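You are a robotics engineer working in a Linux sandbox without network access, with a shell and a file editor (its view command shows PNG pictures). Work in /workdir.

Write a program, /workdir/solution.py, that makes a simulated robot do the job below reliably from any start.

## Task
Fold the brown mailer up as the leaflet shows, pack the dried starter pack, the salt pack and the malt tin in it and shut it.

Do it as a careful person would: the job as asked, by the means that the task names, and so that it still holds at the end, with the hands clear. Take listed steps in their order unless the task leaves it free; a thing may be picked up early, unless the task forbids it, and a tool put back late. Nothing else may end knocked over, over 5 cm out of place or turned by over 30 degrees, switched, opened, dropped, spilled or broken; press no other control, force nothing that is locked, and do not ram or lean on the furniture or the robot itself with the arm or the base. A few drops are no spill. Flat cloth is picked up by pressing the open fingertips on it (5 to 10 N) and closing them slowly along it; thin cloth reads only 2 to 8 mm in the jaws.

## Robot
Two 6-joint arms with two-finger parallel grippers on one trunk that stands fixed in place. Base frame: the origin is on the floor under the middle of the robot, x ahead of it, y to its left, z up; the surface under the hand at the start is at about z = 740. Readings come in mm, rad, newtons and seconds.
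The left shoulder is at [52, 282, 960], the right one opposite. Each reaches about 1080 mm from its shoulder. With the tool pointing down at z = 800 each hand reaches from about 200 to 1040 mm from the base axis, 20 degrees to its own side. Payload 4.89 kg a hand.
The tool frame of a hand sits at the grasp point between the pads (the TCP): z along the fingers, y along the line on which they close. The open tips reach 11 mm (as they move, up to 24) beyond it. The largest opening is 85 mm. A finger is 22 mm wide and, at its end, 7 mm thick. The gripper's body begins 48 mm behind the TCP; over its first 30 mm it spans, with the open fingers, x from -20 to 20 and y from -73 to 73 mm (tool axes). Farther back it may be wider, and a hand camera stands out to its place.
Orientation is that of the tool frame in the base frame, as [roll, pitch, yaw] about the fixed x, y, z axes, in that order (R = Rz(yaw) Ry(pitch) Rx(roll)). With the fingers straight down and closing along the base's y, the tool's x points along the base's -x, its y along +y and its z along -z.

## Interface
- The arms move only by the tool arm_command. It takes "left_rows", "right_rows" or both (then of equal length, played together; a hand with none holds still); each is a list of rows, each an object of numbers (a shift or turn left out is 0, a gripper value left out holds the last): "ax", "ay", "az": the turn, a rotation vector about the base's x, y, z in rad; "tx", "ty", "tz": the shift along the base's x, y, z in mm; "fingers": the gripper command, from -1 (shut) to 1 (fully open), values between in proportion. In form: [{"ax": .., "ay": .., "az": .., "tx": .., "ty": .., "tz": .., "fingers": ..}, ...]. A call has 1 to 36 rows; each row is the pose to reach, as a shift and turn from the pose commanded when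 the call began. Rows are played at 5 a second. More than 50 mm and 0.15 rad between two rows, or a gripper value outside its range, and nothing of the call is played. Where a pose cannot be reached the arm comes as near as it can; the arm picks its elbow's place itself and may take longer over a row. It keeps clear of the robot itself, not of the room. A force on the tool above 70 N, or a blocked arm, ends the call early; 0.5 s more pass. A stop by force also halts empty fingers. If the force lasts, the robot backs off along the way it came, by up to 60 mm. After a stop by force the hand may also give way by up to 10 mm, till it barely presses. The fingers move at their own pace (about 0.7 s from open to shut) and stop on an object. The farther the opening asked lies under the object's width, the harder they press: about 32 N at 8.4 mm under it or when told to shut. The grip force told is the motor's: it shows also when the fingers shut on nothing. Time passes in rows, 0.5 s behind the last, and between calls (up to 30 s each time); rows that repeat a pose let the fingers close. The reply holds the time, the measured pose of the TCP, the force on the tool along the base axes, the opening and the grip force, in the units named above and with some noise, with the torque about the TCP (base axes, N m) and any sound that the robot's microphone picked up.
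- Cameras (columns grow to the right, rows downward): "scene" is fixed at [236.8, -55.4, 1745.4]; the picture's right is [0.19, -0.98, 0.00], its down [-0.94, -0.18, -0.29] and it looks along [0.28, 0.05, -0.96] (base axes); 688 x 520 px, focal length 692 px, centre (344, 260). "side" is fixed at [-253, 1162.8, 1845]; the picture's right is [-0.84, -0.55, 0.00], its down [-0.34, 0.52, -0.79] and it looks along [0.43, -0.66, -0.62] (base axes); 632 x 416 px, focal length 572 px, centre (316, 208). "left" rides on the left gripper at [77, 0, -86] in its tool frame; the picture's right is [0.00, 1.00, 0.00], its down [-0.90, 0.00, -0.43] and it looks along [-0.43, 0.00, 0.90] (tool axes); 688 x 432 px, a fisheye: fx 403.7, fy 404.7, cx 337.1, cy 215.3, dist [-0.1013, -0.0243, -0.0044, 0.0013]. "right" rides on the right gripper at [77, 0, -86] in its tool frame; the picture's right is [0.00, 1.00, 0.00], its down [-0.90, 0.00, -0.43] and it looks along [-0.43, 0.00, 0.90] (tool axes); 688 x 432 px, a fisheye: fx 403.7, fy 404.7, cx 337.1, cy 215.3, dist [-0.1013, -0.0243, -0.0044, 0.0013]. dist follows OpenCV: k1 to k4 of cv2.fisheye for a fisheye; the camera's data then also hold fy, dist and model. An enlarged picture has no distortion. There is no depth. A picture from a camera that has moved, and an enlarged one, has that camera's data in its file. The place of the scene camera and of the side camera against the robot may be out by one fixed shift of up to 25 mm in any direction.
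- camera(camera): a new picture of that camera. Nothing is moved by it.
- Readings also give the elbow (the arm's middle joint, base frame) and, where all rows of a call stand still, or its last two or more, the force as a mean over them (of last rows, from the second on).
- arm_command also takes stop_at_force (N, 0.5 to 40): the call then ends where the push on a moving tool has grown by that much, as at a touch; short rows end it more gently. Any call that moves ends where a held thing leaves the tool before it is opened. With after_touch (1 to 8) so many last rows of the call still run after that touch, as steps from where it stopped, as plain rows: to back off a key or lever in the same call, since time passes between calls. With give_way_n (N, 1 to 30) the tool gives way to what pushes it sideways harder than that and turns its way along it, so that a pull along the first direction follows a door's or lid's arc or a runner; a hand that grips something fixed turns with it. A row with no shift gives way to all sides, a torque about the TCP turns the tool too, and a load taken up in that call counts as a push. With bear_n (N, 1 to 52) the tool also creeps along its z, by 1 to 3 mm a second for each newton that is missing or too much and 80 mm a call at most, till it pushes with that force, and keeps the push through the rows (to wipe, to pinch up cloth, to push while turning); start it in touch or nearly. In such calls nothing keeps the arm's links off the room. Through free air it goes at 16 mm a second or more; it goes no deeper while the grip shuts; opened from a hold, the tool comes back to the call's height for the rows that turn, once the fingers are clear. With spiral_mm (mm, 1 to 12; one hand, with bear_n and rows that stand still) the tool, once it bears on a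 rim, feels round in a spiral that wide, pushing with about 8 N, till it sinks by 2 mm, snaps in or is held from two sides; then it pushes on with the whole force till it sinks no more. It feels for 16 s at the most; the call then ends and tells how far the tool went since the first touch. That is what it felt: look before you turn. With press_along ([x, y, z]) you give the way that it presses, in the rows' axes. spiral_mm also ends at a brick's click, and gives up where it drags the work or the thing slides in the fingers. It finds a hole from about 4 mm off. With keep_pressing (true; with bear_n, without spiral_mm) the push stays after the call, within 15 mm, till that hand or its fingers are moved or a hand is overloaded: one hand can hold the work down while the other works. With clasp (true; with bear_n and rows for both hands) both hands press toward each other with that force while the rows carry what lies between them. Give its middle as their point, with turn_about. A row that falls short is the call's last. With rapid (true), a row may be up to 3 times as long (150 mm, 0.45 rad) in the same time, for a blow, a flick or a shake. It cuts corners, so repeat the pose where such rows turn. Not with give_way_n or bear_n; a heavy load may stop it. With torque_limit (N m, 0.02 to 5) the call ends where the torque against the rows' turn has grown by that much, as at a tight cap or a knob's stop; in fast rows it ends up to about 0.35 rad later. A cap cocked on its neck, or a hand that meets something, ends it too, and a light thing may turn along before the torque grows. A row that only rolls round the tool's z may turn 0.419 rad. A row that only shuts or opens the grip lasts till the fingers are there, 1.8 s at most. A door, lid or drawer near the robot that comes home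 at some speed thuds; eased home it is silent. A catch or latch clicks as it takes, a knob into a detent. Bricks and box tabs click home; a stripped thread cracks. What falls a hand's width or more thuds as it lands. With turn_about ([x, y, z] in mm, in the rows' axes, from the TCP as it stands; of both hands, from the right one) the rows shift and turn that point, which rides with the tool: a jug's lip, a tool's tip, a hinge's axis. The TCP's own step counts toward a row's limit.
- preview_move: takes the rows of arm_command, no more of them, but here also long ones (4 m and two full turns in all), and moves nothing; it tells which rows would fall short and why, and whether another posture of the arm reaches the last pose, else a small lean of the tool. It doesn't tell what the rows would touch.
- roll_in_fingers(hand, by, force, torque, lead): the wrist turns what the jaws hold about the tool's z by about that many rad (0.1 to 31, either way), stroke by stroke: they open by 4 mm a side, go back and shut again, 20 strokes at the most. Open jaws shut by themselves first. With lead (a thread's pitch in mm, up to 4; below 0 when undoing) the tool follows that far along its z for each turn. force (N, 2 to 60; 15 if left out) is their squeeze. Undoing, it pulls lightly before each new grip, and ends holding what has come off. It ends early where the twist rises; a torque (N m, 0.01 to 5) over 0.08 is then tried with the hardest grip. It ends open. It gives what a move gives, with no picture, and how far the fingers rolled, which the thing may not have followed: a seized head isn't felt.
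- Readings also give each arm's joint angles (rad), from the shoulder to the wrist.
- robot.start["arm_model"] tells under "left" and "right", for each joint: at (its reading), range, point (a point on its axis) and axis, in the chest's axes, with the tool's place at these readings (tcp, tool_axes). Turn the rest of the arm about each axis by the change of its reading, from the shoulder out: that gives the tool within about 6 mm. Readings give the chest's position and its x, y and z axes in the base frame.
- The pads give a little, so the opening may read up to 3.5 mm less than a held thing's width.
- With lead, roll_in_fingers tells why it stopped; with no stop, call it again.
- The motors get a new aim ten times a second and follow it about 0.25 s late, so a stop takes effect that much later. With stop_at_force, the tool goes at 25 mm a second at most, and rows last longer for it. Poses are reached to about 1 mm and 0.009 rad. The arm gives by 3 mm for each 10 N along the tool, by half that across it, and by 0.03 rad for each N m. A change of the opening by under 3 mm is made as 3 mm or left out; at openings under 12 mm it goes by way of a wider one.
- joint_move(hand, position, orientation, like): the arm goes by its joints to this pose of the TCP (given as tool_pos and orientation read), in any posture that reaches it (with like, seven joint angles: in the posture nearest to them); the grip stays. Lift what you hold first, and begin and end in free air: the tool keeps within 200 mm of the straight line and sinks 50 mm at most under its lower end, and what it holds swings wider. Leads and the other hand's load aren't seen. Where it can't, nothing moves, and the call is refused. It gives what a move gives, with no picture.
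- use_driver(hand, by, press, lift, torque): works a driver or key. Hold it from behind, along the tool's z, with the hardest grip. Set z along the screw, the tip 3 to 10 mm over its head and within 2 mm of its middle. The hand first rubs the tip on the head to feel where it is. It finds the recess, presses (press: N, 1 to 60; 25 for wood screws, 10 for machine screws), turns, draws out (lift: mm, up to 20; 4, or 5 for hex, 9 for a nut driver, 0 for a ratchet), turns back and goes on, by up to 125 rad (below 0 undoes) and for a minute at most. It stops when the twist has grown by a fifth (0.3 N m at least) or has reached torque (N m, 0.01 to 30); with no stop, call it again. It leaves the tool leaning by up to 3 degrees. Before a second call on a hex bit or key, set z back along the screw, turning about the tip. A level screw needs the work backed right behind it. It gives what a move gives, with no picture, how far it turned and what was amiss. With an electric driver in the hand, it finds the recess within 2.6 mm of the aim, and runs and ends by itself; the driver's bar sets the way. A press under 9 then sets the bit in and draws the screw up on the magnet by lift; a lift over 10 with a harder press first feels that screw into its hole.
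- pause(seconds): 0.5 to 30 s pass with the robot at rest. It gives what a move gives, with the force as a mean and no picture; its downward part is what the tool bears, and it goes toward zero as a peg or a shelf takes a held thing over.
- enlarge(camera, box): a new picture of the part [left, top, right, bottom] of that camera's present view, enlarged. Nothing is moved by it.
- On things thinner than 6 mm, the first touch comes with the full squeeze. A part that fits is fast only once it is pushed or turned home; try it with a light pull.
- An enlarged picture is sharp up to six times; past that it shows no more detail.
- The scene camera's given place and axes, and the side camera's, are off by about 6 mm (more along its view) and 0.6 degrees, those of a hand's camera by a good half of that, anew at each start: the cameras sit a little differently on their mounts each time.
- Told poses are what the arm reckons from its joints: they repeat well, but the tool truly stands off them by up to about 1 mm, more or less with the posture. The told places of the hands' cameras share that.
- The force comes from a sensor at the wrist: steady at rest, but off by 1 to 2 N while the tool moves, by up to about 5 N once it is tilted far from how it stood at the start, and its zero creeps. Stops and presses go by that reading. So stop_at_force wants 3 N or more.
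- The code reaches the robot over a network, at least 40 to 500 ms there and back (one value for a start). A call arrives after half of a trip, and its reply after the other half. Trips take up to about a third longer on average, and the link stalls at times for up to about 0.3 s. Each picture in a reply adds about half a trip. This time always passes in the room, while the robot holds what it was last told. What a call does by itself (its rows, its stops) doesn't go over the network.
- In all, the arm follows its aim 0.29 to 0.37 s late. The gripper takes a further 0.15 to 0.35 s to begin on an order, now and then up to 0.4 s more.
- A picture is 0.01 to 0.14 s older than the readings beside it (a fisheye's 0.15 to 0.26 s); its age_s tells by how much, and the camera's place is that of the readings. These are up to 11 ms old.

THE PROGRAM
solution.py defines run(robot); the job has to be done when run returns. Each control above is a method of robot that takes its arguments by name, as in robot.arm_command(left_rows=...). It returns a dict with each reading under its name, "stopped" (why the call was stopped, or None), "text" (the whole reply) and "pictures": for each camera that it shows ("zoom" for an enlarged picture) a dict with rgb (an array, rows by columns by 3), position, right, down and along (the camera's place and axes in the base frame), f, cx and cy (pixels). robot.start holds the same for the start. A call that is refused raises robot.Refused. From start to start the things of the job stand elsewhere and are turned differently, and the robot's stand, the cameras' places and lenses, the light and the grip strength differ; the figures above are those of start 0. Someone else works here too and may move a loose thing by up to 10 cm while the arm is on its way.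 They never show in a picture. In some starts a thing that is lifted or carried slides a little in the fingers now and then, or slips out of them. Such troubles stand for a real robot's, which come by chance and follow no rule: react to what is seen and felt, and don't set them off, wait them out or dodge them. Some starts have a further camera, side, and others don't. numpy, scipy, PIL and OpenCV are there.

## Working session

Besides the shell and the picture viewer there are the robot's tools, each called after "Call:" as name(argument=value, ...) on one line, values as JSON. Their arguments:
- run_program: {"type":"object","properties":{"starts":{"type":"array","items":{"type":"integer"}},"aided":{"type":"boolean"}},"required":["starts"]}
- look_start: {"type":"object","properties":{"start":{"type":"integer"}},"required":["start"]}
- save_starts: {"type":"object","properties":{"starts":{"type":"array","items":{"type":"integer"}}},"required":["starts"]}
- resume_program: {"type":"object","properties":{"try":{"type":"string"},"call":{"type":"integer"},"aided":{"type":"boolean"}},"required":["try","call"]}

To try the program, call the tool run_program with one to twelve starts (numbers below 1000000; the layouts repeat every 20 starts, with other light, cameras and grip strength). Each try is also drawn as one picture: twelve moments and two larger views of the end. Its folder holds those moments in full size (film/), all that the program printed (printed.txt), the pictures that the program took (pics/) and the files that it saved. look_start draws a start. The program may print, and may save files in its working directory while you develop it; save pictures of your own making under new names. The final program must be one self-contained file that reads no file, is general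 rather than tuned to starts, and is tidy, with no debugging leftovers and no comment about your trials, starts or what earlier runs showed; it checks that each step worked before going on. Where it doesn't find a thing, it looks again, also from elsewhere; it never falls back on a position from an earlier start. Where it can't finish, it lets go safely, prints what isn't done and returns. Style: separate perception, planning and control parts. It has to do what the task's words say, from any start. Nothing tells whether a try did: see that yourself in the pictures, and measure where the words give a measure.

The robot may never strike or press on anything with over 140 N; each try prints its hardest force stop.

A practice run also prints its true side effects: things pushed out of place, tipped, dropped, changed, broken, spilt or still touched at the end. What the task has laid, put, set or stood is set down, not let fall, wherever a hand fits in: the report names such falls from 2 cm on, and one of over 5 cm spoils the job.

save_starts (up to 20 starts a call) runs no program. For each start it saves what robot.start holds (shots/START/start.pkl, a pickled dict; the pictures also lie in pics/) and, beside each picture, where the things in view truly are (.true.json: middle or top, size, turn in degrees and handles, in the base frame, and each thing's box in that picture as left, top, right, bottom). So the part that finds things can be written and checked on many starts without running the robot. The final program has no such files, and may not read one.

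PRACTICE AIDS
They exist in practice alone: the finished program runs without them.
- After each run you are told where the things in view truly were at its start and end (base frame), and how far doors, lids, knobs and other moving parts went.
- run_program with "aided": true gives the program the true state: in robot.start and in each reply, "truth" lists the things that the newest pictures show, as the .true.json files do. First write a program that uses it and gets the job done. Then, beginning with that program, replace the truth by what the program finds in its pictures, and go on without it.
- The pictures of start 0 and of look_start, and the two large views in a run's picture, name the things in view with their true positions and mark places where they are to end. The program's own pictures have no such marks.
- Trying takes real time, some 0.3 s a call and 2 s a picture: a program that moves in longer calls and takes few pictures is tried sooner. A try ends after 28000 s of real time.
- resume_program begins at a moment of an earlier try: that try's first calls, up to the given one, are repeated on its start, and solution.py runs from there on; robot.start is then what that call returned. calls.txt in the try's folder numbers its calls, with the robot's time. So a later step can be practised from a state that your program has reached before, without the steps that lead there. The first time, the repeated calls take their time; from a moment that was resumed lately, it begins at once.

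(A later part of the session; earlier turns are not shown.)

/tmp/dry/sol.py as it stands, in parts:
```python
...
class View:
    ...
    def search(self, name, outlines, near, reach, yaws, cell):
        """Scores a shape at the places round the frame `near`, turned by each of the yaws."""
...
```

Call:
resume_program(try="046_start138", call=123, aided=true)

```text
start 138: the program ran to its end; ended at 334 s after 12 calls; force stops 0; side effects: parcel front is still touched; picture: runs/049_start138/film.png
truly, at the start (base frame, mm): brown mailer middle [449.0, 197.0, 741.0], turned 132.0 degrees; dried starter pack middle [245.0, -171.0, 748.0], turned 161.0 degrees; brown mailer inside top [446.0, 195.0, 743.0], turned 132.0 degrees; salt pack middle [328.0, -99.0, 748.0], turned -178.0 degrees; malt tin middle [502.0, -42.0, 748.0], turned 90.0 degrees; brown mailer front wall middle [510.0, 252.0, 741.0], turned to 0.0 degrees (shut 90.0, open 0.0); brown mailer right front ear middle [434.0, 335.0, 741.0], turned to -0.0 degrees (shut 90.0, open 0.0); lid disc middle [490.0, -260.0, 750.0], turned -90.0 degrees; leaflet middle [744.0, 222.0, 873.0], turned -88.0 degrees; brown mailer right outer wall middle [366.0, 290.0, 741.0], turned to -0.0 degrees (shut 90.0, open 0.0); jar seal middle [395.0, -250.0, 745.0], turned -90.0 degrees; raisin jar middle [425.0, -390.0, 799.0], turned -90.0 degrees; leaflet middle [704.0, -390.0, 873.0], turned -90.0 degrees; brown mailer left front ear middle [584.0, 168.0, 741.0], turned to -0.0 degrees (shut 90.0, open 0.0); brown mailer right wall top middle [344.0, 315.0, 741.0], turned to -0.0 degrees (shut 90.0, open 0.0); brown mailer right inner wall middle [322.0, 339.0, 741.0], turned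 to -0.0 degrees (shut 90.0, open 0.0)
truly, at the end (base frame, mm): brown mailer middle [473.0, 278.0, 742.0], turned -90.0 degrees; dried starter pack middle [245.0, -171.0, 748.0], turned 161.0 degrees; brown mailer inside top [477.0, 278.0, 743.0], turned -90.0 degrees; salt pack middle [328.0, -100.0, 748.0], turned -179.0 degrees; malt tin middle [503.0, -43.0, 748.0], turned 88.0 degrees; brown mailer front wall middle [421.0, 278.0, 772.0], turned to 87.7 degrees (shut 90.0, open 0.0); brown mailer right front ear middle [417.0, 166.0, 770.0], turned to -8.6 degrees (shut 90.0, open 0.0); brown mailer right outer wall middle [473.0, 154.0, 742.0], turned to 0.1 degrees (shut 90.0, open 0.0); brown mailer back wall middle [535.0, 277.0, 770.0], turned to 69.7 degrees (shut 90.0, open 0.0); brown mailer right wall top middle [472.0, 120.0, 742.0], turned to -0.5 degrees (shut 90.0, open 0.0); brown mailer right back ear middle [535.0, 165.0, 769.0], turned to -1.1 degrees (shut 90.0, open 0.0); brown mailer left front ear middle [444.0, 368.0, 771.0], turned to 89.8 degrees (shut 90.0, open 0.0); brown mailer right inner wall middle [472.0, 87.0, 742.0], turned to 0.5 degrees (shut 90.0, open 0.0); brown mailer right lid wing middle [562.0, 173.0, 846.0], turned to 0.5 degrees (shut 90.0, open 0.0); brown mailer lid middle [563.0, 277.0, 846.0], turned to 0.6 degrees (shut 90.0, open 0.0); brown mailer left back ear middle [514.0, 370.0, 777.0], turned to 84.4 degrees (shut 90.0, open 0.0)
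truly, parts that move: brown mailer front wall turns from 90 (shut) to 0 (open) degrees: 0 at the start, 0 to 87.8 on the way, 87.7 at the end; brown mailer right front ear turns from 90 (shut) to 0 (open) degrees: -0 at the start, -8.6 to -0 on the way, -8.6 at the end; brown mailer right outer wall turns from 90 (shut) to 0 (open) degrees: -0 at the start, -0 to 0.2 on the way, 0.1 at the end; brown mailer left front ear turns from 90 (shut) to 0 (open) degrees: -0 at the start, -8.6 to 157.1 on the way, 89.8 at the end; brown mailer right wall top turns from 90 (shut) to 0 (open) degrees: -0 at the start, -0.6 to -0 on the way, -0.5 at the end; brown mailer right inner wall turns from 90 (shut) to 0 (open) degrees: -0 at the start, -0 to 0.5 on the way, 0.5 at the end; brown mailer back wall turns from 90 (shut) to 0 (open) degrees: 73.8 at the start, 69.7 to 73.8 on the way, 69.7 at the end; brown mailer right back ear turns from 90 (shut) to 0 (open) degrees: -1.1 at the start, -1.1 to -1.1 on the way, -1.1 at the end
call 305.9 (array([ 0.3, -0.2]), -90.0) {'left back ear': -1, 'left lid wing': 0, 'left outer wall': 0, 'back wall': 73} [-137.   87.   30.] [ 1.  -1.1 -0.9] [ 0.2 -0.6  4.7] 0.0 2.9
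call 309.6 (array([1.3, 0.8]), -91.0) {'left back ear': 149, 'left outer wall': 0, 'back wall': 73, 'left lid wing': 0} [-78.  25.  40.] [ 0.5 -1.8 -0.3] [1.6 0.1 2.2] 0.0 3.2
call 315.6 (array([ 0.3, -0.2]), -90.0) {'left outer wall': 0, 'left back ear': 84, 'left lid wing': 0, 'back wall': 70} [-156.   33.   48.] [ 1.5 -1.2 -0.8] [0.8 0.2 2.6] 0.0 2.9
call 318.5 (array([ 0.3, -0.2]), -90.0) {'back wall': 70, 'left back ear': 84} [-264.  -11.  200.] [ 1.5 -0.4 -0.1] [ 1.7 -0.3  5.7] 0.0 2.9
call 321.9 (array([ 0.3, -0.2]), -90.0) {'left outer wall': 0, 'back wall': 70, 'left back ear': 84} [-134.  -85.   37.] [ 0.7 -1.5 -0.2] [ 0.1 -0.7  2.7] 0.0 2.9
call 325.6 (array([ 0.3, -0.2]), -90.0) {'left outer wall': 0, 'left back ear': 84, 'back wall': 70, 'left lid wing': 0} [-77. -23.  40.] [ 0.9 -0.1 -0.5] [ 0.4 -0.5  2.1] 0.0 2.9
call 331.6 (array([ 0.3, -0.2]), -90.0) {'left outer wall': 0, 'left back ear': 84, 'back wall': 70} [-152.  -29.   52.] [ 1.5 -0.9 -0.5] [1.7 0.1 4.3] 0.0 2.9
call 334.3 (array([ 0.3, -0.2]), -90.0) {'back wall': 70, 'left back ear': 84} [-264.  -11.  200.] [ 1.  -0.9  0.3] [ 1.7 -0.7  3.8] 0.0 2.9
```

```bash
cd /workdir && python3 - <<'E'
import glob,re
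for f in sorted(glob.glob('runs/0[2-4]*_start*/log.txt')):
    prev=''
    for l in open(f):
        m=re.search(r'err\((\S+) (\S+) (\S+)\)',l)
        if m and (abs(float(m[1]))>6 or abs(float(m[2]))>6) and not re.search('slide|drag|hold_down|fold_back_wall|prise|end |scoop',l): print(f[5:17],l.strip()[:95])
E
```

```text
026_start20/ 10 t 22 !! gauge the left hand fell 344 mm short err(4.1 13.5 -0.7)
026_start20/ 11 t 23 !! gauge the left hand fell 343 mm short err(4.1 13.5 -0.7)
026_start20/ 12 t 24 !! gauge the left hand fell 343 mm short err(4.1 13.5 -0.7)
026_start26/ 185 t397   roll right err(8.7 -2.8 0.9) riw=5 rwt=54 rbe=88 rlw=-3 fw=85 L[-10.6   0.5   9.8] w
026_start26/ 187 t400 !! seat the right hand was stopped: stopped in row 3 (right hand): the force on the to
026_start28/ 10 t 20 !! gauge the left hand fell 372 mm short err(13.4 14.6 -1.1)
026_start28/ 11 t 21 !! gauge the left hand fell 372 mm short err(13.4 14.6 -1.1)
026_start28/ 12 t 22 !! gauge the left hand fell 372 mm short err(13.4 14.6 -1.1)
026_start34/ 191 t384   roll right err(17.9 -7.6 3.6) tilt3 riw=5 rwt=60 row=35 rfe=87 rbe=88 tf=-3 lid=5 fw
026_start34/ 208 t431 !! seat the right tab did not click into its slot err(35.2 -7.4 4.5) tilt8 riw=-50 rwt
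026_start38/ 10 t 21 !! gauge the left hand fell 379 mm short err(-10.1 2.5 0.2)
026_start38/ 11 t 22 !! gauge the left hand fell 378 mm short err(-10.1 2.5 0.2)
026_start38/ 12 t 23 !! gauge the left hand fell 378 mm short err(-10.1 2.5 0.2)
027_start23/ 49 t112   carry right err(-0.0 -6.1 0.0) fw=82 R[ 2.7  4.2 14. ] w3.5
027_start23/ 59 t137 !! hold_front the right hand did not get hold of the card err(3.2 -22.4 0.8) fw=67 R[-0
027_start23/ 59 t137 !! fold_front_wall the right hand did not get hold of the card err(3.2 -22.4 0.8) R[-0.
027_start23/ 71 t166   hold_front right err(2.4 -7.0 0.0) fw=84 R[ 1.   3.4 16.4] w3.5
027_start23/ 368 t755 !! tuck_in the flap did not go in err(-1.4 66.7 0.0) tilt75 tf=47 fw=91 lid=77 L[-1.5 
027_start36/ 65 t143   hold_front right err(0.6 -6.4 0.3) fw=85 R[ 2.5  2.5 13.1] w3.6
030_start46/ 6 t 14 !! gauge the mailer is not where it was expected err(-0.9 -16.5 -1.1) sc 0.93,-0.22
030_start46/ 14 t 30 !! gauge the mailer is not where it was expected err(-0.9 -16.5 -1.1) sc 0.93,0.70
030_start46/ 22 t 47 !! gauge the mailer is not where it was expected err(-0.9 -16.5 -1.1) sc 0.93,0.84
035_start59/ 17 t479 w3 err(-1.4 6.4 0.0) tilt6 riw=112 row=90 rwt=68 fw=81 L[-3.4  2.7  6.2] w2.8 R[ 3.3 -0
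```

```bash
cd /workdir; ls; wc -l src/*.py; cat mk; cat all.sh; cat src/f_job.py
```

```text
all.sh
build.py
exp
g1.py
geo.py
hits.sh
last.sh
lg
mk
pics
r
rect.py
rep
runs
sheet.py
shots
solution.py
src
src_ctx4
start0
view
  183 src/a_geometry.py
  375 src/b_vision.py
  117 src/c_arms.py
  171 src/c_plan.py
  119 src/d_control.py
  454 src/e_skills.py
  354 src/f_job.py
   84 src/x_dev.py
 1857 total
#!/bin/bash
cd /workdir; python3 build.py src/a_geometry.py src/b_vision.py src/c_arms.py src/c_plan.py src/d_control.py src/e_skills.py src/f_job.py "$@"
#!/bin/bash
# all.sh hook layouts...
cd /workdir; hook=$1; shift
./mk src/x_dev.py; cp solution.py /tmp/dry/sol.py
export OMP_NUM_THREADS=1 OPENBLAS_NUM_THREADS=1
printf '%s\n' "$@" | xargs -P2 -I{} sh -c "./r rep/full.py {} $hook > /tmp/dry/out{}.txt 2>&1"
for n in "$@"; do cut -c1-250 /tmp/dry/out$n.txt; done

# ======================================================================================
# The job: each step is done, looked at and, if need be, done again
# ======================================================================================

# For each thing: the hand's lean, the grip's place along it and below its top, where in the box it is
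# set down, and how far it is then pushed toward its side wall to leave room for the last one.
PACKING = {
    "malt tin": dict(lean=20, along=0, depth=11, u=22, v=21, push=31),
    "dried starter pack": dict(lean=7, along=0, depth=11, u=-22, v=-2, push=-28),
    "salt pack": dict(lean=6, along=-11, depth=9, u=5, v=2, push=0),
}
LOOKOUTS = [Frame.level(x, y, TABLE, -90) for x, y in ((560, 0), (560, -150), (320, -150), (320, 0))]
TRIES = 3


class Job:
    def __init__(self, robot):
        self.hands, self.eyes = Hands(robot), Eyes(robot)
        self.folder, self.planner = Folder(self.hands), Planner(self.hands.arms)
        self.places = {}
        self.station = None
        self.steps = [
            ("finding the blank and the things", self.survey),
            ("raising the front and back walls", self.fold_walls),
            ("folding in the ears", self.fold_ears),
            ("raising the outer side walls", self.raise_sides),
            ("locking the side walls", self.lock_sides),
            ("packing the three things", self.pack_all),
            ("folding the lid's flap and wings", self.fold_lid),
            ("shutting the lid", self.shut),
        ]

    def do(self):
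        while self.steps:
            self.steps[0][1]()
            self.steps.pop(0)
        self.folder.clear()

    # --- looking and trying again ---

    @property
    def box(self):
        return self.folder.box

    def angle(self, crease):
        return self.eyes.tracker.angle(crease)

    def shape(self):
        return mailer_faces(self.eyes.tracker.state[Tracker.ANGLES])[::2]

    def look(self, *creases):
        cameras = [hand for hand in SIDE if self.folder.doing[hand] in ("parked", "peering")]
        self.folder.box = self.eyes.measure_mailer(self.box, cameras, creases)

    def look_afresh(self, *creases):
        """Clears the hands away and finds the mailer again, wherever it now lies."""
        self.folder.clear()
        try:
            self.look(*creases)
        except Trouble:
            self.folder.box = self.eyes.seek_mailer()
            self.look(*creases)

    def attempt(self, action, done, creases=()):
        """Repeats an action, which is told the number of its try, until it is seen to be done."""
        for count in range(TRIES):
            try:
                action(count)
                if done():
                    return
                self.look_afresh(*creases)
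                if done():
                    return
                reason = "it did not come out as it should"
            except Trouble as trouble:
                reason = str(trouble)
                self.look_afresh(*creases)
            print(f"{self.steps[0][0]}: {reason}")
        raise Trouble(reason)

    def fold(self, action, *wanted):
        """Attempts an action after which each crease of the (crease, usual angle, least angle) given has to stand."""
        creases = [crease for crease, _, _ in wanted]
        done = lambda: all(self.angle(crease) >= least for crease, _, least in wanted)

        def act(count):
            action(count)
            for crease, usual, _ in wanted:
                self.eyes.tracker.expect(crease, usual, 5.0)
            self.look(*creases)

        self.attempt(act, done, creases)

    def hold(self, hand, under_flap=False):
        """Has this hand hold the mailer at its station by the front wall, and the other one wait beside it."""
        folder = self.folder
        folder.let_go(OTHER[hand])
        if folder.doing[hand] != "pinching":
            folder.let_go(hand)
            self.look("front")
            if under_flap:
                folder.hold_under_flap(hand)
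            else:
                folder.hold_front(hand, self.angle("front"))
            self.eyes.tracker.expect("front", 88, 2.0)
            self.look()
        route = self.planner.route(self.box, self.station, self.shape())
        if route:
            folder.aside(OTHER[hand])
            folder.carry(hand, route)
            folder.park(OTHER[hand])
            self.look()

    def choose_station(self, stage):
        self.station = self.planner.station(stage, self.box, self.shape())

    # --- the steps ---

    def survey(self):
        for count in range(TRIES):
            try:
                return self.gauge()
            except Trouble as trouble:
                reason = str(trouble)
                print(f"{self.steps[0][0]}: {reason}")
        raise Trouble(reason)

    def gauge(self):
        """Looks at the blank with all cameras, to learn how these sit, and maps the table."""
        eyes, folder = self.eyes, self.folder
        eyes.tracker = Tracker()
        folder.clear()
        folder.box = rough = eyes.seek_mailer()
        first = True
        for hand in SIDE:
            for pose in self.planner.viewpoints(hand, rough):
                folder.swing(hand, rough.inverse() * pose)
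                self.hands.wait(0.5)
                eyes.gauge_hand(hand, rough, first)
                first = False
            folder.aside(hand)
        again = eyes.seek_mailer()
        if first or np.linalg.norm(again.origin - rough.origin) > 9 or abs(wrap(again.yaw - rough.yaw)) > 4:
            raise Trouble("the blank was moved")
        eyes.gauge_scene(again)
        folder.box = eyes.tracker.frame
        self.map_table()

    def map_table(self):
        """With both hands aside: where the things lie and where the table is free."""
        views = [self.eyes.view(camera) for camera in CAMERAS]
        self.places = {name: self.eyes.seek_thing(name) for name in self.places or THINGS}
        things = [each[0].world(thing_outline(name, 0)) for name, each in self.places.items() if each]
        self.planner.table = TableMap(views, self.eyes.tracker.outlines(), things)

    def fold_walls(self):
        folder = self.folder

        def prise(count):
            for _ in range(3):
                overhang = self.planner.overhang(self.box.world(PRISING_SPOT))
                if overhang > 0:
                    folder.drag(overhang + 8)
                    self.look_afresh()
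            planned = self.box
            lifter, u, axes = self.planner.prise(planned)
            folder.hold_down(OTHER[lifter], HOLDING_SPOT, axes, 0, 47 + 2 * count)
            folder.peer_at_edge(lifter, u)
            self.look()
            if np.linalg.norm(self.box.origin - planned.origin) > 15:
                raise Trouble("the blank was moved")
            folder.prise_front_wall(lifter, u, 21 + 1.5 * count)
            folder.clear()

        def slide(count):
            self.map_table()
            self.choose_station("walls")
            for _ in range(3):
                if not self.at_station():
                    route = self.planner.route(self.box, self.station, self.shape())
                    folder.slide(*self.planner.slide(self.box, route), self.angle("front"))
                    self.look_afresh("front")

        def front(count):
            folder.let_go("left")
            folder.fold_front_wall(self.angle("front"), 145 + 3 * count)

        def back(count):
            folder.fold_back_wall(145 + 5 * count)

        self.fold(prise, ("front", 58, 35))
        self.attempt(slide, self.at_station, ["front"])
        self.fold(front, ("front", 88, 70))
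        self.fold(back, ("back", 78, 62), ("front", 84, 66))

    def at_station(self):
        return np.linalg.norm(self.box.origin - self.station.origin) < 25 and abs(wrap(self.box.yaw - self.station.yaw)) < 6

    def fold_ears(self):
        self.choose_station("sides")
        for hand in SIDE:
            def ears(count):
                self.hold(OTHER[hand])
                self.folder.fold_ear(hand, 1)
                self.folder.fold_ear(hand, -1)

            self.fold(ears, (f"{hand} back ear", 88, 60), (f"{hand} front ear", 88, 60))

    def raise_sides(self):
        for hand in ("right", "left"):
            def side(count):
                self.hold(OTHER[hand])
                self.folder.raise_side(hand)

            self.fold(side, (f"{hand} outer", 45, 28))

    def lock_sides(self):
        folder, tracker = self.folder, self.eyes.tracker
        for hand in ("right", "left"):
            creases = [f"{hand} {name}" for name in ("outer", "top", "inner")]

            def lock(count):
                folder.let_go(hand)
                if folder.doing[OTHER[hand]] != "pinching":
                    folder.let_go(OTHER[hand])
                    self.look("back")
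                    folder.hold_back(OTHER[hand], min(self.angle("back"), 90))
                    tracker.expect("back", 90, 2.0)
                    self.look()
                bent = self.angle(creases[1]) + self.angle(creases[2])
                folder.roll(hand, self.angle(creases[0]), bent if bent > 20 else 0)
                for crease, sprung_back in zip(creases, (52, 42, 66)):
                    tracker.expect(crease, sprung_back, 5.0)
                folder.seat(hand)
                folder.let_go(OTHER[hand])
                for crease in [*creases, "front", "back", f"{hand} front ear", f"{hand} back ear"]:
                    tracker.expect(crease, 90, 2.0)

            if hand == "right":
                folder.let_go("right")
            self.fold(lock, *zip(creases, (90, 89, 91), (80, 60, 60)))
            tracker.locked |= {*creases, "front", "back"}

        def level(count):
            for hand in SIDE:
                folder.let_go(hand)
                folder.level_top(hand)
                folder.let_go(hand)

        self.fold(level)

    def pack_all(self):
        for name in PACKING:
            self.pack(name, **PACKING[name])
        self.places = {}

    def find_thing(self, name, grip):
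        """The thing's exact place, from close by; where it isn't as last seen, the whole table is searched."""
        def from_above(places):
            for place in places:
                for _ in range(3):
                    self.folder.hover(self.planner.grasp(name, place, grip).moved(UP * 100))
                    near, place = place, self.eyes.measure_thing(name, place, "right")
                    if place is None:
                        break
                    if np.linalg.norm(place.origin - near.origin) < 25:
                        return place
            return None

        place = from_above(self.places[name][:1])
        if place is None:
            self.folder.clear()
            self.eyes.view("scene")
            seen = [self.eyes.measure_thing(name, each, "scene") for each in self.eyes.seek_thing(name)]
            seen = [each for each in seen if each]
            place = from_above(seen + LOOKOUTS) or (seen[0] if seen else None)
        if place is None:
            raise Trouble(f"the {name} was not found")
        self.places[name] = [place]
        return place

    def pack(self, name, lean, along, depth, u, v, push):
        folder, width, axes = self.folder, THINGS[name][0], stance(-V, 0, -lean)
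        grip = tip_at(vec(0, along, THING_HEIGHT - depth), axes, width)
        inside = lambda: self.eyes.sees_inside(name, self.box)

        def stow(count):
            if count and inside():
                return
            folder.pick(self.planner.grasp(name, self.find_thing(name, grip), grip), width)
            self.look()
            folder.put(grip.moved(vec(u, v, CARD)), width)
            if push:
                face = vec(u - np.sign(push) * width / 2, v + along, 0)
                folder.shove(face, face + U * push, axes)
            folder.leave_box()

        self.attempt(stow, inside)

    def fold_lid(self):
        folder = self.folder
        folder.clear()
        self.planner.table = TableMap([self.eyes.view(camera) for camera in CAMERAS], self.eyes.tracker.outlines(), [])
        self.choose_station("lid")

        def flap(count):
            self.hold("right")
            folder.fold_flap()

        self.fold(flap, ("flap", 46, 25))
        for hand in SIDE:
            def wing(count):
                self.hold(OTHER[hand], under_flap=True)
                folder.fold_wing(hand, 166 + 5 * count)

            self.fold(wing, (f"{hand} wing", 93, 84))

    def shut(self):
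        folder = self.folder
        self.station = Frame.level(*self.station.origin, 0)

        def close(count):
            if self.angle("lid") < 20:
                if not self.at_station():
                    self.hold("left", under_flap=True)
                    folder.clear()
                    self.look()
                folder.back_stop()
                folder.park("right")
                self.look()
                folder.tuck_in()
                folder.press_lid(66.5)
            elif self.angle("flap") > 65 and self.angle("lid") > 60:
                folder.swing("right", on_lid(self.angle("lid"))[0].moved(UP * 60), 80)
                folder.press_lid(self.angle("lid") - 6)
            else:
                raise Trouble("the flap lies outside the front wall")
            folder.let_go("left")

        self.fold(close, ("lid", 91, 85), ("flap", 88, 65))


def run(robot):
    job = Job(robot)
    try:
        job.do()
        print("The mailer is folded, packed and shut.")
    except (Trouble, robot.Refused) as trouble:
        print(f"Stopped: {trouble}. Not done: {'; '.join(name for name, _ in job.steps) or 'clearing the hands'}.")
        try:
            job.folder.clear()
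        except (Trouble, robot.Refused) as trouble:
            print(f"The hands could not be taken clear: {trouble}.")
```

```bash
cd /workdir; cat src/e_skills.py
```

```text
def panel_point(hinge, out, angle, radius):
    """A point on the outer face of a panel that has swung up by `angle`."""
    return (hinge + UP * CARD / 2 + radius * (out * cos(angle) + UP * sin(angle))
            + CARD / 2 * (out * sin(angle) - UP * cos(angle)))


def finger_at(point, toward, axes, opening, behind=0.0):
    """The tool pose with the tip of the finger on the side `toward` at `point`, `behind` its pad's face."""
    across = unit(axes[:, 1] * (axes[:, 1] @ toward))
    return tip_at(point - across * (opening / 2 + behind), axes, opening)


class Folder:
    """The motions that fold and fill the mailer. Their poses are in the mailer's frame, `box`."""

    def __init__(self, hands):
        self.hands, self.box = hands, None
        self.doing = dict.fromkeys(SIDE, "waiting")
        self.way_out = {}
        self.last_moved = None
        self.taken_from = None

    # --- coming and going ---

    def _placed(self, hand, path):
        if self.doing[hand] not in ("pinching", "pressing"):
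            self.doing[hand] = "moving"
        self.last_moved = hand
        return [(self.box * p[0], p[1]) if isinstance(p, tuple) else self.box * p for p in path]

    def move(self, hand, path, step=48.0):
        self.hands.move(hand, self._placed(hand, path), step)

    def travel(self, hand, path, step=48.0):
        self.hands.travel(hand, self._placed(hand, path), step)

    def here(self, hand):
        return self.box.inverse() * self.hands.aim[hand]

    def swing(self, hand, pose, opening=None):
        self.hands.swing(hand, self._placed(hand, [pose])[0], opening)

    def aside(self, hand):
        """Takes a hand out of the scene camera's view and of the other arm's way."""
        if self.doing[hand] != "aside":
            self.hands.swing(hand, ASIDE[hand])
            self.doing[hand] = "aside"

    def park(self, hand, before=()):
        """Takes a hand to its side of the mailer, where its camera looks at that."""
        if before:
            self.travel(hand, before)
        if self.doing[hand] != "parked":
            self.hands.swing(hand, park_pose(hand, self.box))
            self.doing[hand] = "parked"

    def release(self, hand, opening=32):
        """Lets go of the mailer and draws the hand clear of it."""
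        eased = self.box.inverse() * self.hands.pose(hand)
        if self.doing[hand] == "pinching":
            self.move(hand, [(eased, opening)] * 4)
        elif self.doing[hand] == "pressing" and self.hands.opening(hand) > 20:
            self.move(hand, [(eased, 85)] * 3)
        way = self.way_out.pop(hand, [-eased.axes[:, 2] * far for far in (8, 90)])
        self.doing[hand] = "moving"
        self.travel(hand, [eased.moved(shift) for shift in way])

    def let_go(self, hand):
        if self.doing[hand] not in ("waiting", "aside", "parked"):
            self.release(hand)
        self.park(hand)

    def clear(self):
        """Puts down what is held and takes both hands away, wherever they were stopped."""
        if self.taken_from is not None:
            self.put_back()
        for hand in sorted(SIDE, key=lambda each: (self.doing[each] != "moving", each != self.last_moved)):
            if self.doing[hand] not in ("waiting", "aside", "parked") and self.hands.pose(hand).origin[2] < TABLE + 250:
                with suppress(Trouble):
                    self.release(hand, 60)
                here = self.hands.aim[hand]
                self.hands.travel(hand, [here.moved(UP * max(0, TABLE + 240 - here.origin[2]))], within=120)
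            self.aside(hand)

    # --- holding ---

    def hold_down(self, hand, point, axes, opening=0, force=28):
        touch = tip_against(point, -UP, axes, opening)
        self.swing(hand, touch.moved(UP * 70).drawn_back(30), opening)
        self.travel(hand, [touch.moved(UP * 10)], step=30)
        self.doing[hand] = "pressing"
        self.hands.press(hand, self.box * touch, force)

    def hold_side(self, hand):
        s = SIDE[hand]
        self.hold_down(hand, vec(s * 178, 0, CARD), stance(s * U, s * 22), 70, 24)

    def pinch(self, hand):
        """Shuts the fingers on a panel. Where they stall on it askew, they shut again while the hand rises."""
        self.doing[hand] = "pinching"
        here = self.here(hand)
        self.hands.grip(hand, 0)
        for _ in range(2):
            if self.hands.opening(hand) > 4:
                self.move(hand, [(here, 13)] * 3 + [(here.moved(UP * z), 0) for z in (-2, 0, 2, 4, 4, 4)])
        if not 1.2 < self.hands.opening(hand) < 4.6:
            raise Trouble(f"the {hand} hand did not get hold of the card")

    def take_front(self, hand, pinch, angle):
        """Pinches the front wall, which leans out at `angle`. The hand rises with its edge, or it would jam against the table."""
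        out, rise = -V * 18 * cos(angle), UP * WALL * (1 - sin(angle))
        low = pinch.moved(out - rise)
        self.swing(hand, pinch.moved(out).drawn_back(100), 50 + 40 * cos(angle))
        self.travel(hand, [low], step=30)
        self.doing[hand] = "pinching"
        closing = [(low.moved(rise * part), 24 * (1 - part)) for part in np.arange(5) / 4]
        self.move(hand, closing[:1] * 3 + closing + [pinch])
        self.pinch(hand)

    def hold_front(self, hand, angle=86):
        if self.doing[hand] != "pinching":
            s = SIDE[hand]
            self.take_front(hand, wall_pinch(s * 45, s * U, s * 17, 88), angle)
            self.hands.press(hand, self.hands.aim[hand], 5)

    def hold_under_flap(self, hand):
        """Pinches the front wall from the front, as the folded flap and wing bar the way from above."""
        if self.doing[hand] == "pinching":
            return
        s = SIDE[hand]
        pinch, way = wall_pinch(s * 24, s * U, 0, 88), [UP * 36, vec(0, -55, 40), vec(s * 50, -80, 110)]
        self.swing(hand, pinch.moved(way[-1]), 30)
        self.travel(hand, [pinch.moved(shift) for shift in way[1::-1]] + [pinch], step=30)
        self.way_out[hand] = way
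        self.pinch(hand)
        self.hands.press(hand, self.hands.aim[hand], 5)

    def hold_back(self, hand, slack):
        """Pinches the top of the lid and stands the back wall, which leans at `slack`, upright by it.

        The lid is tipped back a little, or the rolling side wall would catch on its wing."""
        s = SIDE[hand]

        def pose(wall, lid):
            crease = vec(s * 45, HALF_DEPTH, CARD / 2) + WALL * vec(0, cos(wall), sin(wall))
            return Frame(crease, turn(U, wall + lid - 90)) * tip_at(vec(0, 0, 93), stance(s * U, s * 10), CARD)

        above = pose(slack, 1).drawn_back(100)
        self.swing(hand, above.moved(vec(s * 60, -110, 0)), 80)
        self.travel(hand, [above, pose(slack, 1)], step=35)
        self.pinch(hand)
        sunk = self.hands.press(hand, self.hands.aim[hand], 5).origin - (self.box * pose(slack, 1)).origin
        self.move(hand, [pose(a, np.interp(a, (slack - 1, 90.5), (1, -2))).moved(UP * sunk[2]) for a in sweep(slack, 90.5, 4)])

    def back_stop(self):
        """Sets the left fingertips behind the box, so that it can't slide away from the other hand."""
        stop = tip_against(vec(0, HALF_DEPTH + CARD / 2, 26), -V, stance(-V, 0, 66))
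        self.park("left")
        self.swing("left", stop.drawn_back(150).moved(UP * 30), 0)
        self.travel("left", [stop.drawn_back(50), stop.moved(V * 6)], step=30)
        self.doing["left"] = "pressing"
        self.way_out["left"] = [V * 8, V * 8 - stop.axes[:, 2] * 150 + UP * 30]
        self.move("left", [stop.moved(-V)])

    def carry(self, hand, route):
        """Slides the mailer, which this hand pinches, through the frames of a route."""
        if route:
            pinch = self.here(hand)
            self.hands.move(hand, [frame * pinch.moved(UP * 2) for frame in [self.box, *route]] + [route[-1] * pinch], step=25)
            if self.hands.opening(hand) < 1.2:
                raise Trouble("the mailer slipped out of the fingers")
            self.box = route[-1]

    # --- front and back wall ---

    def drag(self, distance):
        """Draws the flat blank away from the robot under the right fingertips, which slip a little."""
        way = U @ self.box.axes
        self.hold_down("right", BLANK_MIDDLE + way * 40 + UP * CARD, self.box.axes.T @ stance(-V), 0, 32)
        self.move("right", [self.here("right").moved(way * distance * 1.15)], step=12)

    def peer_at_edge(self, hand, u):
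        self.swing(hand, tip_at(PRISING_SPOT + (u, 0, 110), PRISING), 0)
        self.hands.wait(0.5)
        self.doing[hand] = "peering"

    def prise_front_wall(self, hand, u, squeeze):
        """Presses the fingertips against the flat wall's edge, carries it up by friction, then pushes it on."""
        hinge = vec(u, -HALF_DEPTH, 0)
        pose = lambda a, r: tip_against(panel_point(hinge, -V, a, r), V, PRISING)
        beside = pose(0, WALL + 7)
        self.travel(hand, [beside.moved(UP * 10)], step=30)
        free = self.hands.force(hand) @ self.box.axes[:, 1]
        down = self.box.inverse() * self.hands.skim(hand, self.box * beside)
        advance = 9.0
        while True:
            self.move(hand, [down.moved(V * advance)] * 2, step=4)
            missing = squeeze + self.hands.force(hand) @ self.box.axes[:, 1] - free
            if missing < 2:
                break
            advance += min(missing / 3.0, 4.0)
            if advance > 28:
                raise Trouble("the front wall's edge was not felt")
        interference = squeeze / 3.5
        hinge = hinge + V * (advance - 7 - interference)
        path = [pose(a, WALL - interference) for a in np.r_[sweep(3, 24, 3), sweep(29, 44, 5)]]
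        self.move(hand, path + [pose(42, WALL), pose(36, WALL + 6), pose(12, WALL + 8)])
        low = lambda a: pose(a, WALL).moved(-UP * np.interp(a, (4, 24, 90), (0, 18, 13)))
        self.move(hand, [low(a) for a in sweep(8, 88, 8)] + [pose(a, 48) for a in sweep(96, 115, 8)])
        back = [pose(a, 48) for a in sweep(115, 90, 13)] + [low(a) for a in (76, 60, 44)]
        self.travel(hand, back + [low(44).moved(vec(0, -15, 90))])

    def slide(self, hand, side, route, angle):
        """Takes the blank by its half-raised front wall and slides it along a route."""
        self.take_front(hand, slide_pinch(side), angle)
        recoil = Frame(V * 11, np.eye(3))  # let go, the wall springs back and pushes the blank off the fingers
        self.carry(hand, route[:-1] + [route[-1] * recoil.inverse()])
        self.release(hand, 72)
        self.box = route[-1]

    def fold_front_wall(self, angle, top):
        """Bends the front wall far over, as it springs back a good part of the way."""
        pose = lambda a: wall_pinch(45, U, 17, a)
        self.hold_front("right", angle)
        sunk = UP * (self.here("right").origin[2] - pose(88).origin[2])
        self.move("right", [pose(a).moved(sunk) for a in sweep(88, top, 6)])
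        self.hands.wait(20)
        self.move("right", [pose(a).moved(sunk) for a in sweep(top, 88, 8)])

    def scoop(self, hand, point, axes, pivot, heel, pitch):
        """Slides the shut fingers under a flat panel while the other hand tips the mailer up by its front wall."""
        holder, under = OTHER[hand], tip_at(point, axes)
        outside = under.moved(-unit(axes[:, 2] * vec(1, 1, 0)) * 60)
        level, about = self.here(holder), vec(SIDE[holder] * pivot, -HALF_DEPTH, 0)
        spin = turn(V, SIDE[holder] * heel) @ turn(U, pitch)
        self.move(holder, [Frame(about + spin @ (level.origin - about), spin @ level.axes)], step=15)
        try:
            self.swing(hand, outside.moved(UP * 60), 0)
            self.travel(hand, [outside, under], step=40)
        finally:
            self.move(holder, [level], step=15)

    def fold_back_wall(self, top):
        """Swings back wall, lid and flap up together, and far over."""
        hinge = vec(-54, HALF_DEPTH, 0)
        axes = lambda a: turn(UP, -np.interp(a, (75, 140), (12, 55))) @ stance(U, -60)
        pose = lambda a: tip_against(panel_point(hinge, V, a, 184), -V * sin(a) + UP * cos(a), axes(a))
        self.hold_front("right")
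        self.scoop("left", vec(-54, 238, 13), axes(0), 200, 15, 16)
        self.release("right", 44)
        self.hold_down("right", vec(8, 2, CARD), stance(0.4 * U - V, 22, -16))
        self.move("left", [pose(a) for a in np.r_[sweep(12, 96, 7), sweep(84, 36, 12)]])
        self.release("right")
        self.hold_side("right")
        self.move("left", [pose(a) for a in sweep(44, top, 8)])
        self.hands.wait(20)
        back = [pose(a) for a in sweep(top, 60, 13)]
        self.park("left", back + [back[-1].moved(vec(-150, 0, 20))])
        self.let_go("right")

    # --- ears and wings ---

    def _fold_in(self, hand, hinge, end, radius, lean, lean_back, top, slack):
        """Swings an ear or wing round its upright crease; `end` is 1 at the back and -1 at the front.

        The hand leans no more than it must, since that brings the wrist down toward the things on the table."""
        s, foot, spin = SIDE[hand], vec(0, end * HALF_DEPTH, CARD / 2), turn(U, -end * slack)
        wall = Frame(foot - spin @ foot, spin)

        def pose(a):
            along, push = vec(s * cos(a), -end * sin(a), 0), vec(-s * sin(a), -end * cos(a), 0)
            axes = turn(UP, s * end * np.interp(a, (0, 50, 120), (8, 0, -lean_back))) @ stance(-V, s * lean)
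            return wall * tip_against(hinge + radius * along - push * CARD / 2, push, axes)

        self.travel(hand, [(pose(-28).drawn_back(80).moved(UP * 15), 0), pose(-28).drawn_back(35), pose(-28)])
        self.move(hand, [pose(a) for a in sweep(-15, top, 14)])
        self.hands.wait(3)
        self.park(hand, [pose(a) for a in sweep(top, 55, 22)] + [pose(55).drawn_back(18)])

    def fold_ear(self, hand, end):
        hinge = vec(SIDE[hand] * EAR_HINGE, end * HALF_DEPTH, 22)
        lean, lean_back, slack = (58, 24, 8) if end > 0 else (46, 12, 2)
        self._fold_in(hand, hinge, end, 37, lean, lean_back, 160, slack)

    def fold_wing(self, hand, top):
        self._fold_in(hand, vec(SIDE[hand] * WING_HINGE, HALF_DEPTH + 2, 104), 1, 39, 55, 18, top, 0)

    # --- side walls ---

    def raise_side(self, hand):
        s = SIDE[hand]
        hinge, out = vec(s * HALF_LENGTH, -26, 0), s * U
        axes = lambda a: turn(UP, np.interp(a, (20, 70), (28 if hand == "right" else 0, 0))) @ stance(-out, s * 47)
        pose = lambda a: tip_against(panel_point(hinge, out, a, 104), -out * sin(a) + UP * cos(a), axes(a))
        self.scoop(hand, hinge + out * 104 + UP * 13, axes(0), 120, 12, 4)
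        self.move(hand, [pose(a) for a in sweep(18, 98, 10)] + [pose(98)] * 3)
        self.park(hand, [pose(a) for a in sweep(98, 50, 16)] + [pose(50).moved(out * 80)])

    def roll(self, hand, raised, bent):
        """Stands the outer wall up and rolls the inner one over the ears, from the angles at which they rest."""
        s, gap = SIDE[hand], 52.0

        def pose(outer, top):
            """The inner fingertip on the inner wall; it keeps its place there, as sliding would curl the finger."""
            way = lambda a: vec(s * cos(a), 0, sin(a))
            touch = (vec(s * HALF_LENGTH, -4, CARD / 2) + WALL * way(outer) + 7 * way(outer + min(top, 90))
                     + 37 * way(outer + top) + CARD / 2 * way(outer + top - 90))
            axes = stance(-V, s * np.interp(outer + top, (90, 180, 244), (32, 22, 0)), -10)
            return finger_at(touch, -s * U, axes, gap, np.interp(outer + top, (130, 190), (PAD_THICKNESS, 0)))

        start = pose(raised - 11, bent)
        self.travel(hand, [(start.moved(vec(s * 55, 0, 40)), gap), start.moved(vec(s * 40, 0, 0))])
        path = [pose(a, bent) for a in sweep(raised, 90, 8)] + [pose(90, a) for a in sweep(bent + 10, 154, 8)]
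        free = self.hands.force(hand)
        self.move(hand, path, step=9)
        if np.linalg.norm(self.hands.force(hand) - free) > 14:
            raise Trouble(f"the {hand} inner wall jammed")
        self.doing[hand] = "pinching"

    def seat(self, hand):
        """Squeezes the doubled wall and works it down until its tab clicks into the slot.

        The tab rides up on the base on its way there, and too hard a squeeze takes it past the slot."""
        pinch = lambda z, width=10: tip_at(vec(SIDE[hand] * (95 - width / 2), -4, z), stance(-V, 0, -10), width)
        clicks = self.hands.clicks
        for count, squeeze in enumerate((5, 3, 5, 2, 6, 4, 0)):
            if count == 2:  # the ear of a slack front wall props the side wall up
                self.let_go(OTHER[hand])
                self.hold_front(OTHER[hand], 84)
            self.move(hand, [(pinch(14), 14)] * 5 if count else [(pinch(28, 22), 22)] * 5)
            self.move(hand, [pinch(28)] + [(pinch(min(z, 31)), squeeze) for z in range(28, 36)])
            if self.hands.opening(hand) > 11:
                self.move(hand, [(pinch(min(z, 35)), 0) for z in range(31, 39)])
            self.move(hand, [pinch(14)] * 2, step=3)
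            if self.hands.clicks > clicks:
                self.move(hand, [((self.box.inverse() * self.hands.pose(hand)).moved(-UP), 0)] * 6)
                return
        raise Trouble(f"the {hand} tab did not click into its slot")

    def level_top(self, hand):
        """Presses the top of a locked side wall flat, which drives the tab fully home."""
        self.hold_down(hand, vec(SIDE[hand] * 88, -8, WALL + CARD), stance(-V, 0, -10), 0, 20)

    # --- packing, with the right hand ---

    def hover(self, pose):
        self.swing("right", self.box.inverse() * pose, 85)
        self.hands.wait(0.5)

    def holds(self, width):
        return abs(self.hands.opening("right") - width) < 3.6

    def pick(self, grasp, width):
        """Takes a thing across its width; `grasp` is the tool's pose in the base frame."""
        self.hands.swing("right", grasp.moved(UP * 100), width + 22)
        self.hands.travel("right", [grasp.moved(UP * 40)])
        if self.hands.play({"right": [grasp]}, stop_at_force=12):
            raise Trouble("something was in the fingers' way")
        self.hands.grip("right", width - 6)
        if not self.holds(width):
            self.hands.grip("right", width + 22)
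            raise Trouble("the thing was not where the fingers closed")
        self.taken_from = grasp
        self.hands.travel("right", [grasp.moved(UP * 45)], step=30)

    def put_back(self):
        grasp, self.taken_from = self.taken_from, None
        here = self.hands.aim["right"]
        self.hands.travel("right", [here.moved(UP * max(0, TABLE + 110 - here.origin[2]))])
        self.hands.swing("right", grasp.moved(UP * 60))
        self.hands.play({"right": [grasp]}, stop_at_force=6)
        self.hands.grip("right", self.hands.opening("right") + 20)

    def put(self, down, width):
        """Carries the held thing over the right wall and sets it down with the tool at `down`."""
        beside = Frame(vec(215, -15, down.origin[2] + 42), down.axes)
        self.swing("right", beside)
        for path in ([beside.moved(vec(-45, 0, 40)), down.moved(vec(0, -5, 80))], [down.moved(UP * 26)], []):
            if not self.holds(width):
                self.taken_from = None
                raise Trouble("the thing slipped out of the fingers")
            if path:
                self.travel("right", path, step=35)
        self.hands.play({"right": [self.box * down] * 2}, stop_at_force=6)
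        self.hands.grip("right", width + 5)
        self.taken_from = None
        self.move("right", [down.moved(UP * 26)], step=15)

    def shove(self, first, last, axes):
        """Pushes a thing's face along the floor of the box with the shut fingers."""
        way = unit(last - first)
        pose = lambda p: tip_against(p + UP * 15, way, axes)
        self.move("right", [(self.here("right"), 0)] * 4 + [pose(first - way * 8).moved(UP * 22), pose(first - way * 8)], step=15)
        self.move("right", [pose(last)] * 2, step=6)
        self.move("right", [pose(last - way * 6), pose(last - way * 6).moved(UP * 24)], step=15)

    def leave_box(self):
        up = self.here("right").moved(vec(0, -8, 60))
        self.park("right", [up, up.moved(vec(150, -30, 20))])

    # --- the lid ---

    def fold_flap(self):
        """Creases the flap only so far that it still springs against the front wall and holds the lid."""
        crease, gap = vec(-62, HALF_DEPTH + 2, CARD / 2 + WALL + LID), 9.0
        pose = lambda a: tip_at(crease + turn(U, a) @ vec(0, 0, 33), turn(U, a) @ np.column_stack([UP, -V, U]), gap)
        self.travel("left", [(Frame(vec(-230, 0, 190), stance(-V, -60)), 40), pose(0).drawn_back(110), pose(0)])
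        self.hands.grip("left", gap)
        self.move("left", [pose(a) for a in np.r_[sweep(0, 112, 8), sweep(112, 48, 8)]])
        self.hands.grip("left", 34)
        self.park("left", [pose(48).drawn_back(110)])

    def tuck_in(self):
        """Brings the lid down with the flap bent so far that it passes behind the front wall."""
        hinge, gap = vec(10, HALF_DEPTH, CARD / 2 + WALL), 44.0

        def pose(lid, flap):
            """The front finger's tip on the flap while the rear finger's lies on the lid."""
            lid_axes, flap_axes = turn(U, lid), turn(U, lid + flap)
            crease = hinge + lid_axes @ vec(0, 0, LID)
            on_flap = crease + flap_axes @ vec(0, CARD / 2, 32)
            inward, down = lid_axes @ V, lid_axes @ -UP
            depth = CARD / 2 - (on_flap - crease) @ inward
            on_lid = on_flap + inward * depth + down * np.sqrt(gap ** 2 - depth ** 2)
            across = unit(on_lid - on_flap)
            return tip_at((on_lid + on_flap) / 2, np.column_stack([U, -across, np.cross(U, -across)]), gap)

        above = lambda v, z: finger_at(hinge + vec(0, v, z), -V, stance(U), gap)
        self.swing("right", above(-177, 195), gap)
        self.travel("right", [above(-15, 175)])
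        free = self.hands.force("right")[2]
        self.move("right", [above(-15, 140), above(-18, 125), above(-30, 113), above(-45, 95), pose(32, 108), pose(40, 114)], step=12)
        for bend in (117, 125, 133):
            self.move("right", [pose(46, bend), pose(51, bend)], step=8)
            self.move("right", [pose(a, bend - 0.3 * (a - 56)) for a in sweep(54, 66, 2)] + [pose(66, bend - 3)] * 2)
            if self.hands.force("right")[2] - free < 7:
                break
        else:
            raise Trouble("the flap did not go in")
        self.move("right", [on_lid(66.5, *each) for each in zip(np.linspace(-21, -6, 9), np.linspace(48, 80, 9))])

    def press_lid(self, first):
        """Presses the lid shut from the angle `first` with one finger, and holds it so for a while."""
        self.move("right", [on_lid(first)] * 2 + [on_lid(a) for a in sweep(first + 3, 94, 3)])
        self.hands.wait(10)
        self.park("right", [(on_lid(94)[0].moved(UP * z), 85) for z in (3, 8, 80)])


def on_lid(angle, lean=-6, opening=80):
    """The tool pose, with its opening, in which the rear fingertip lies on the lid."""
    point = vec(10, HALF_DEPTH, CARD / 2 + WALL) + turn(U, angle) @ vec(0, CARD / 2, 58)
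    return finger_at(point, V, stance(U, 0, lean), opening), opening
```

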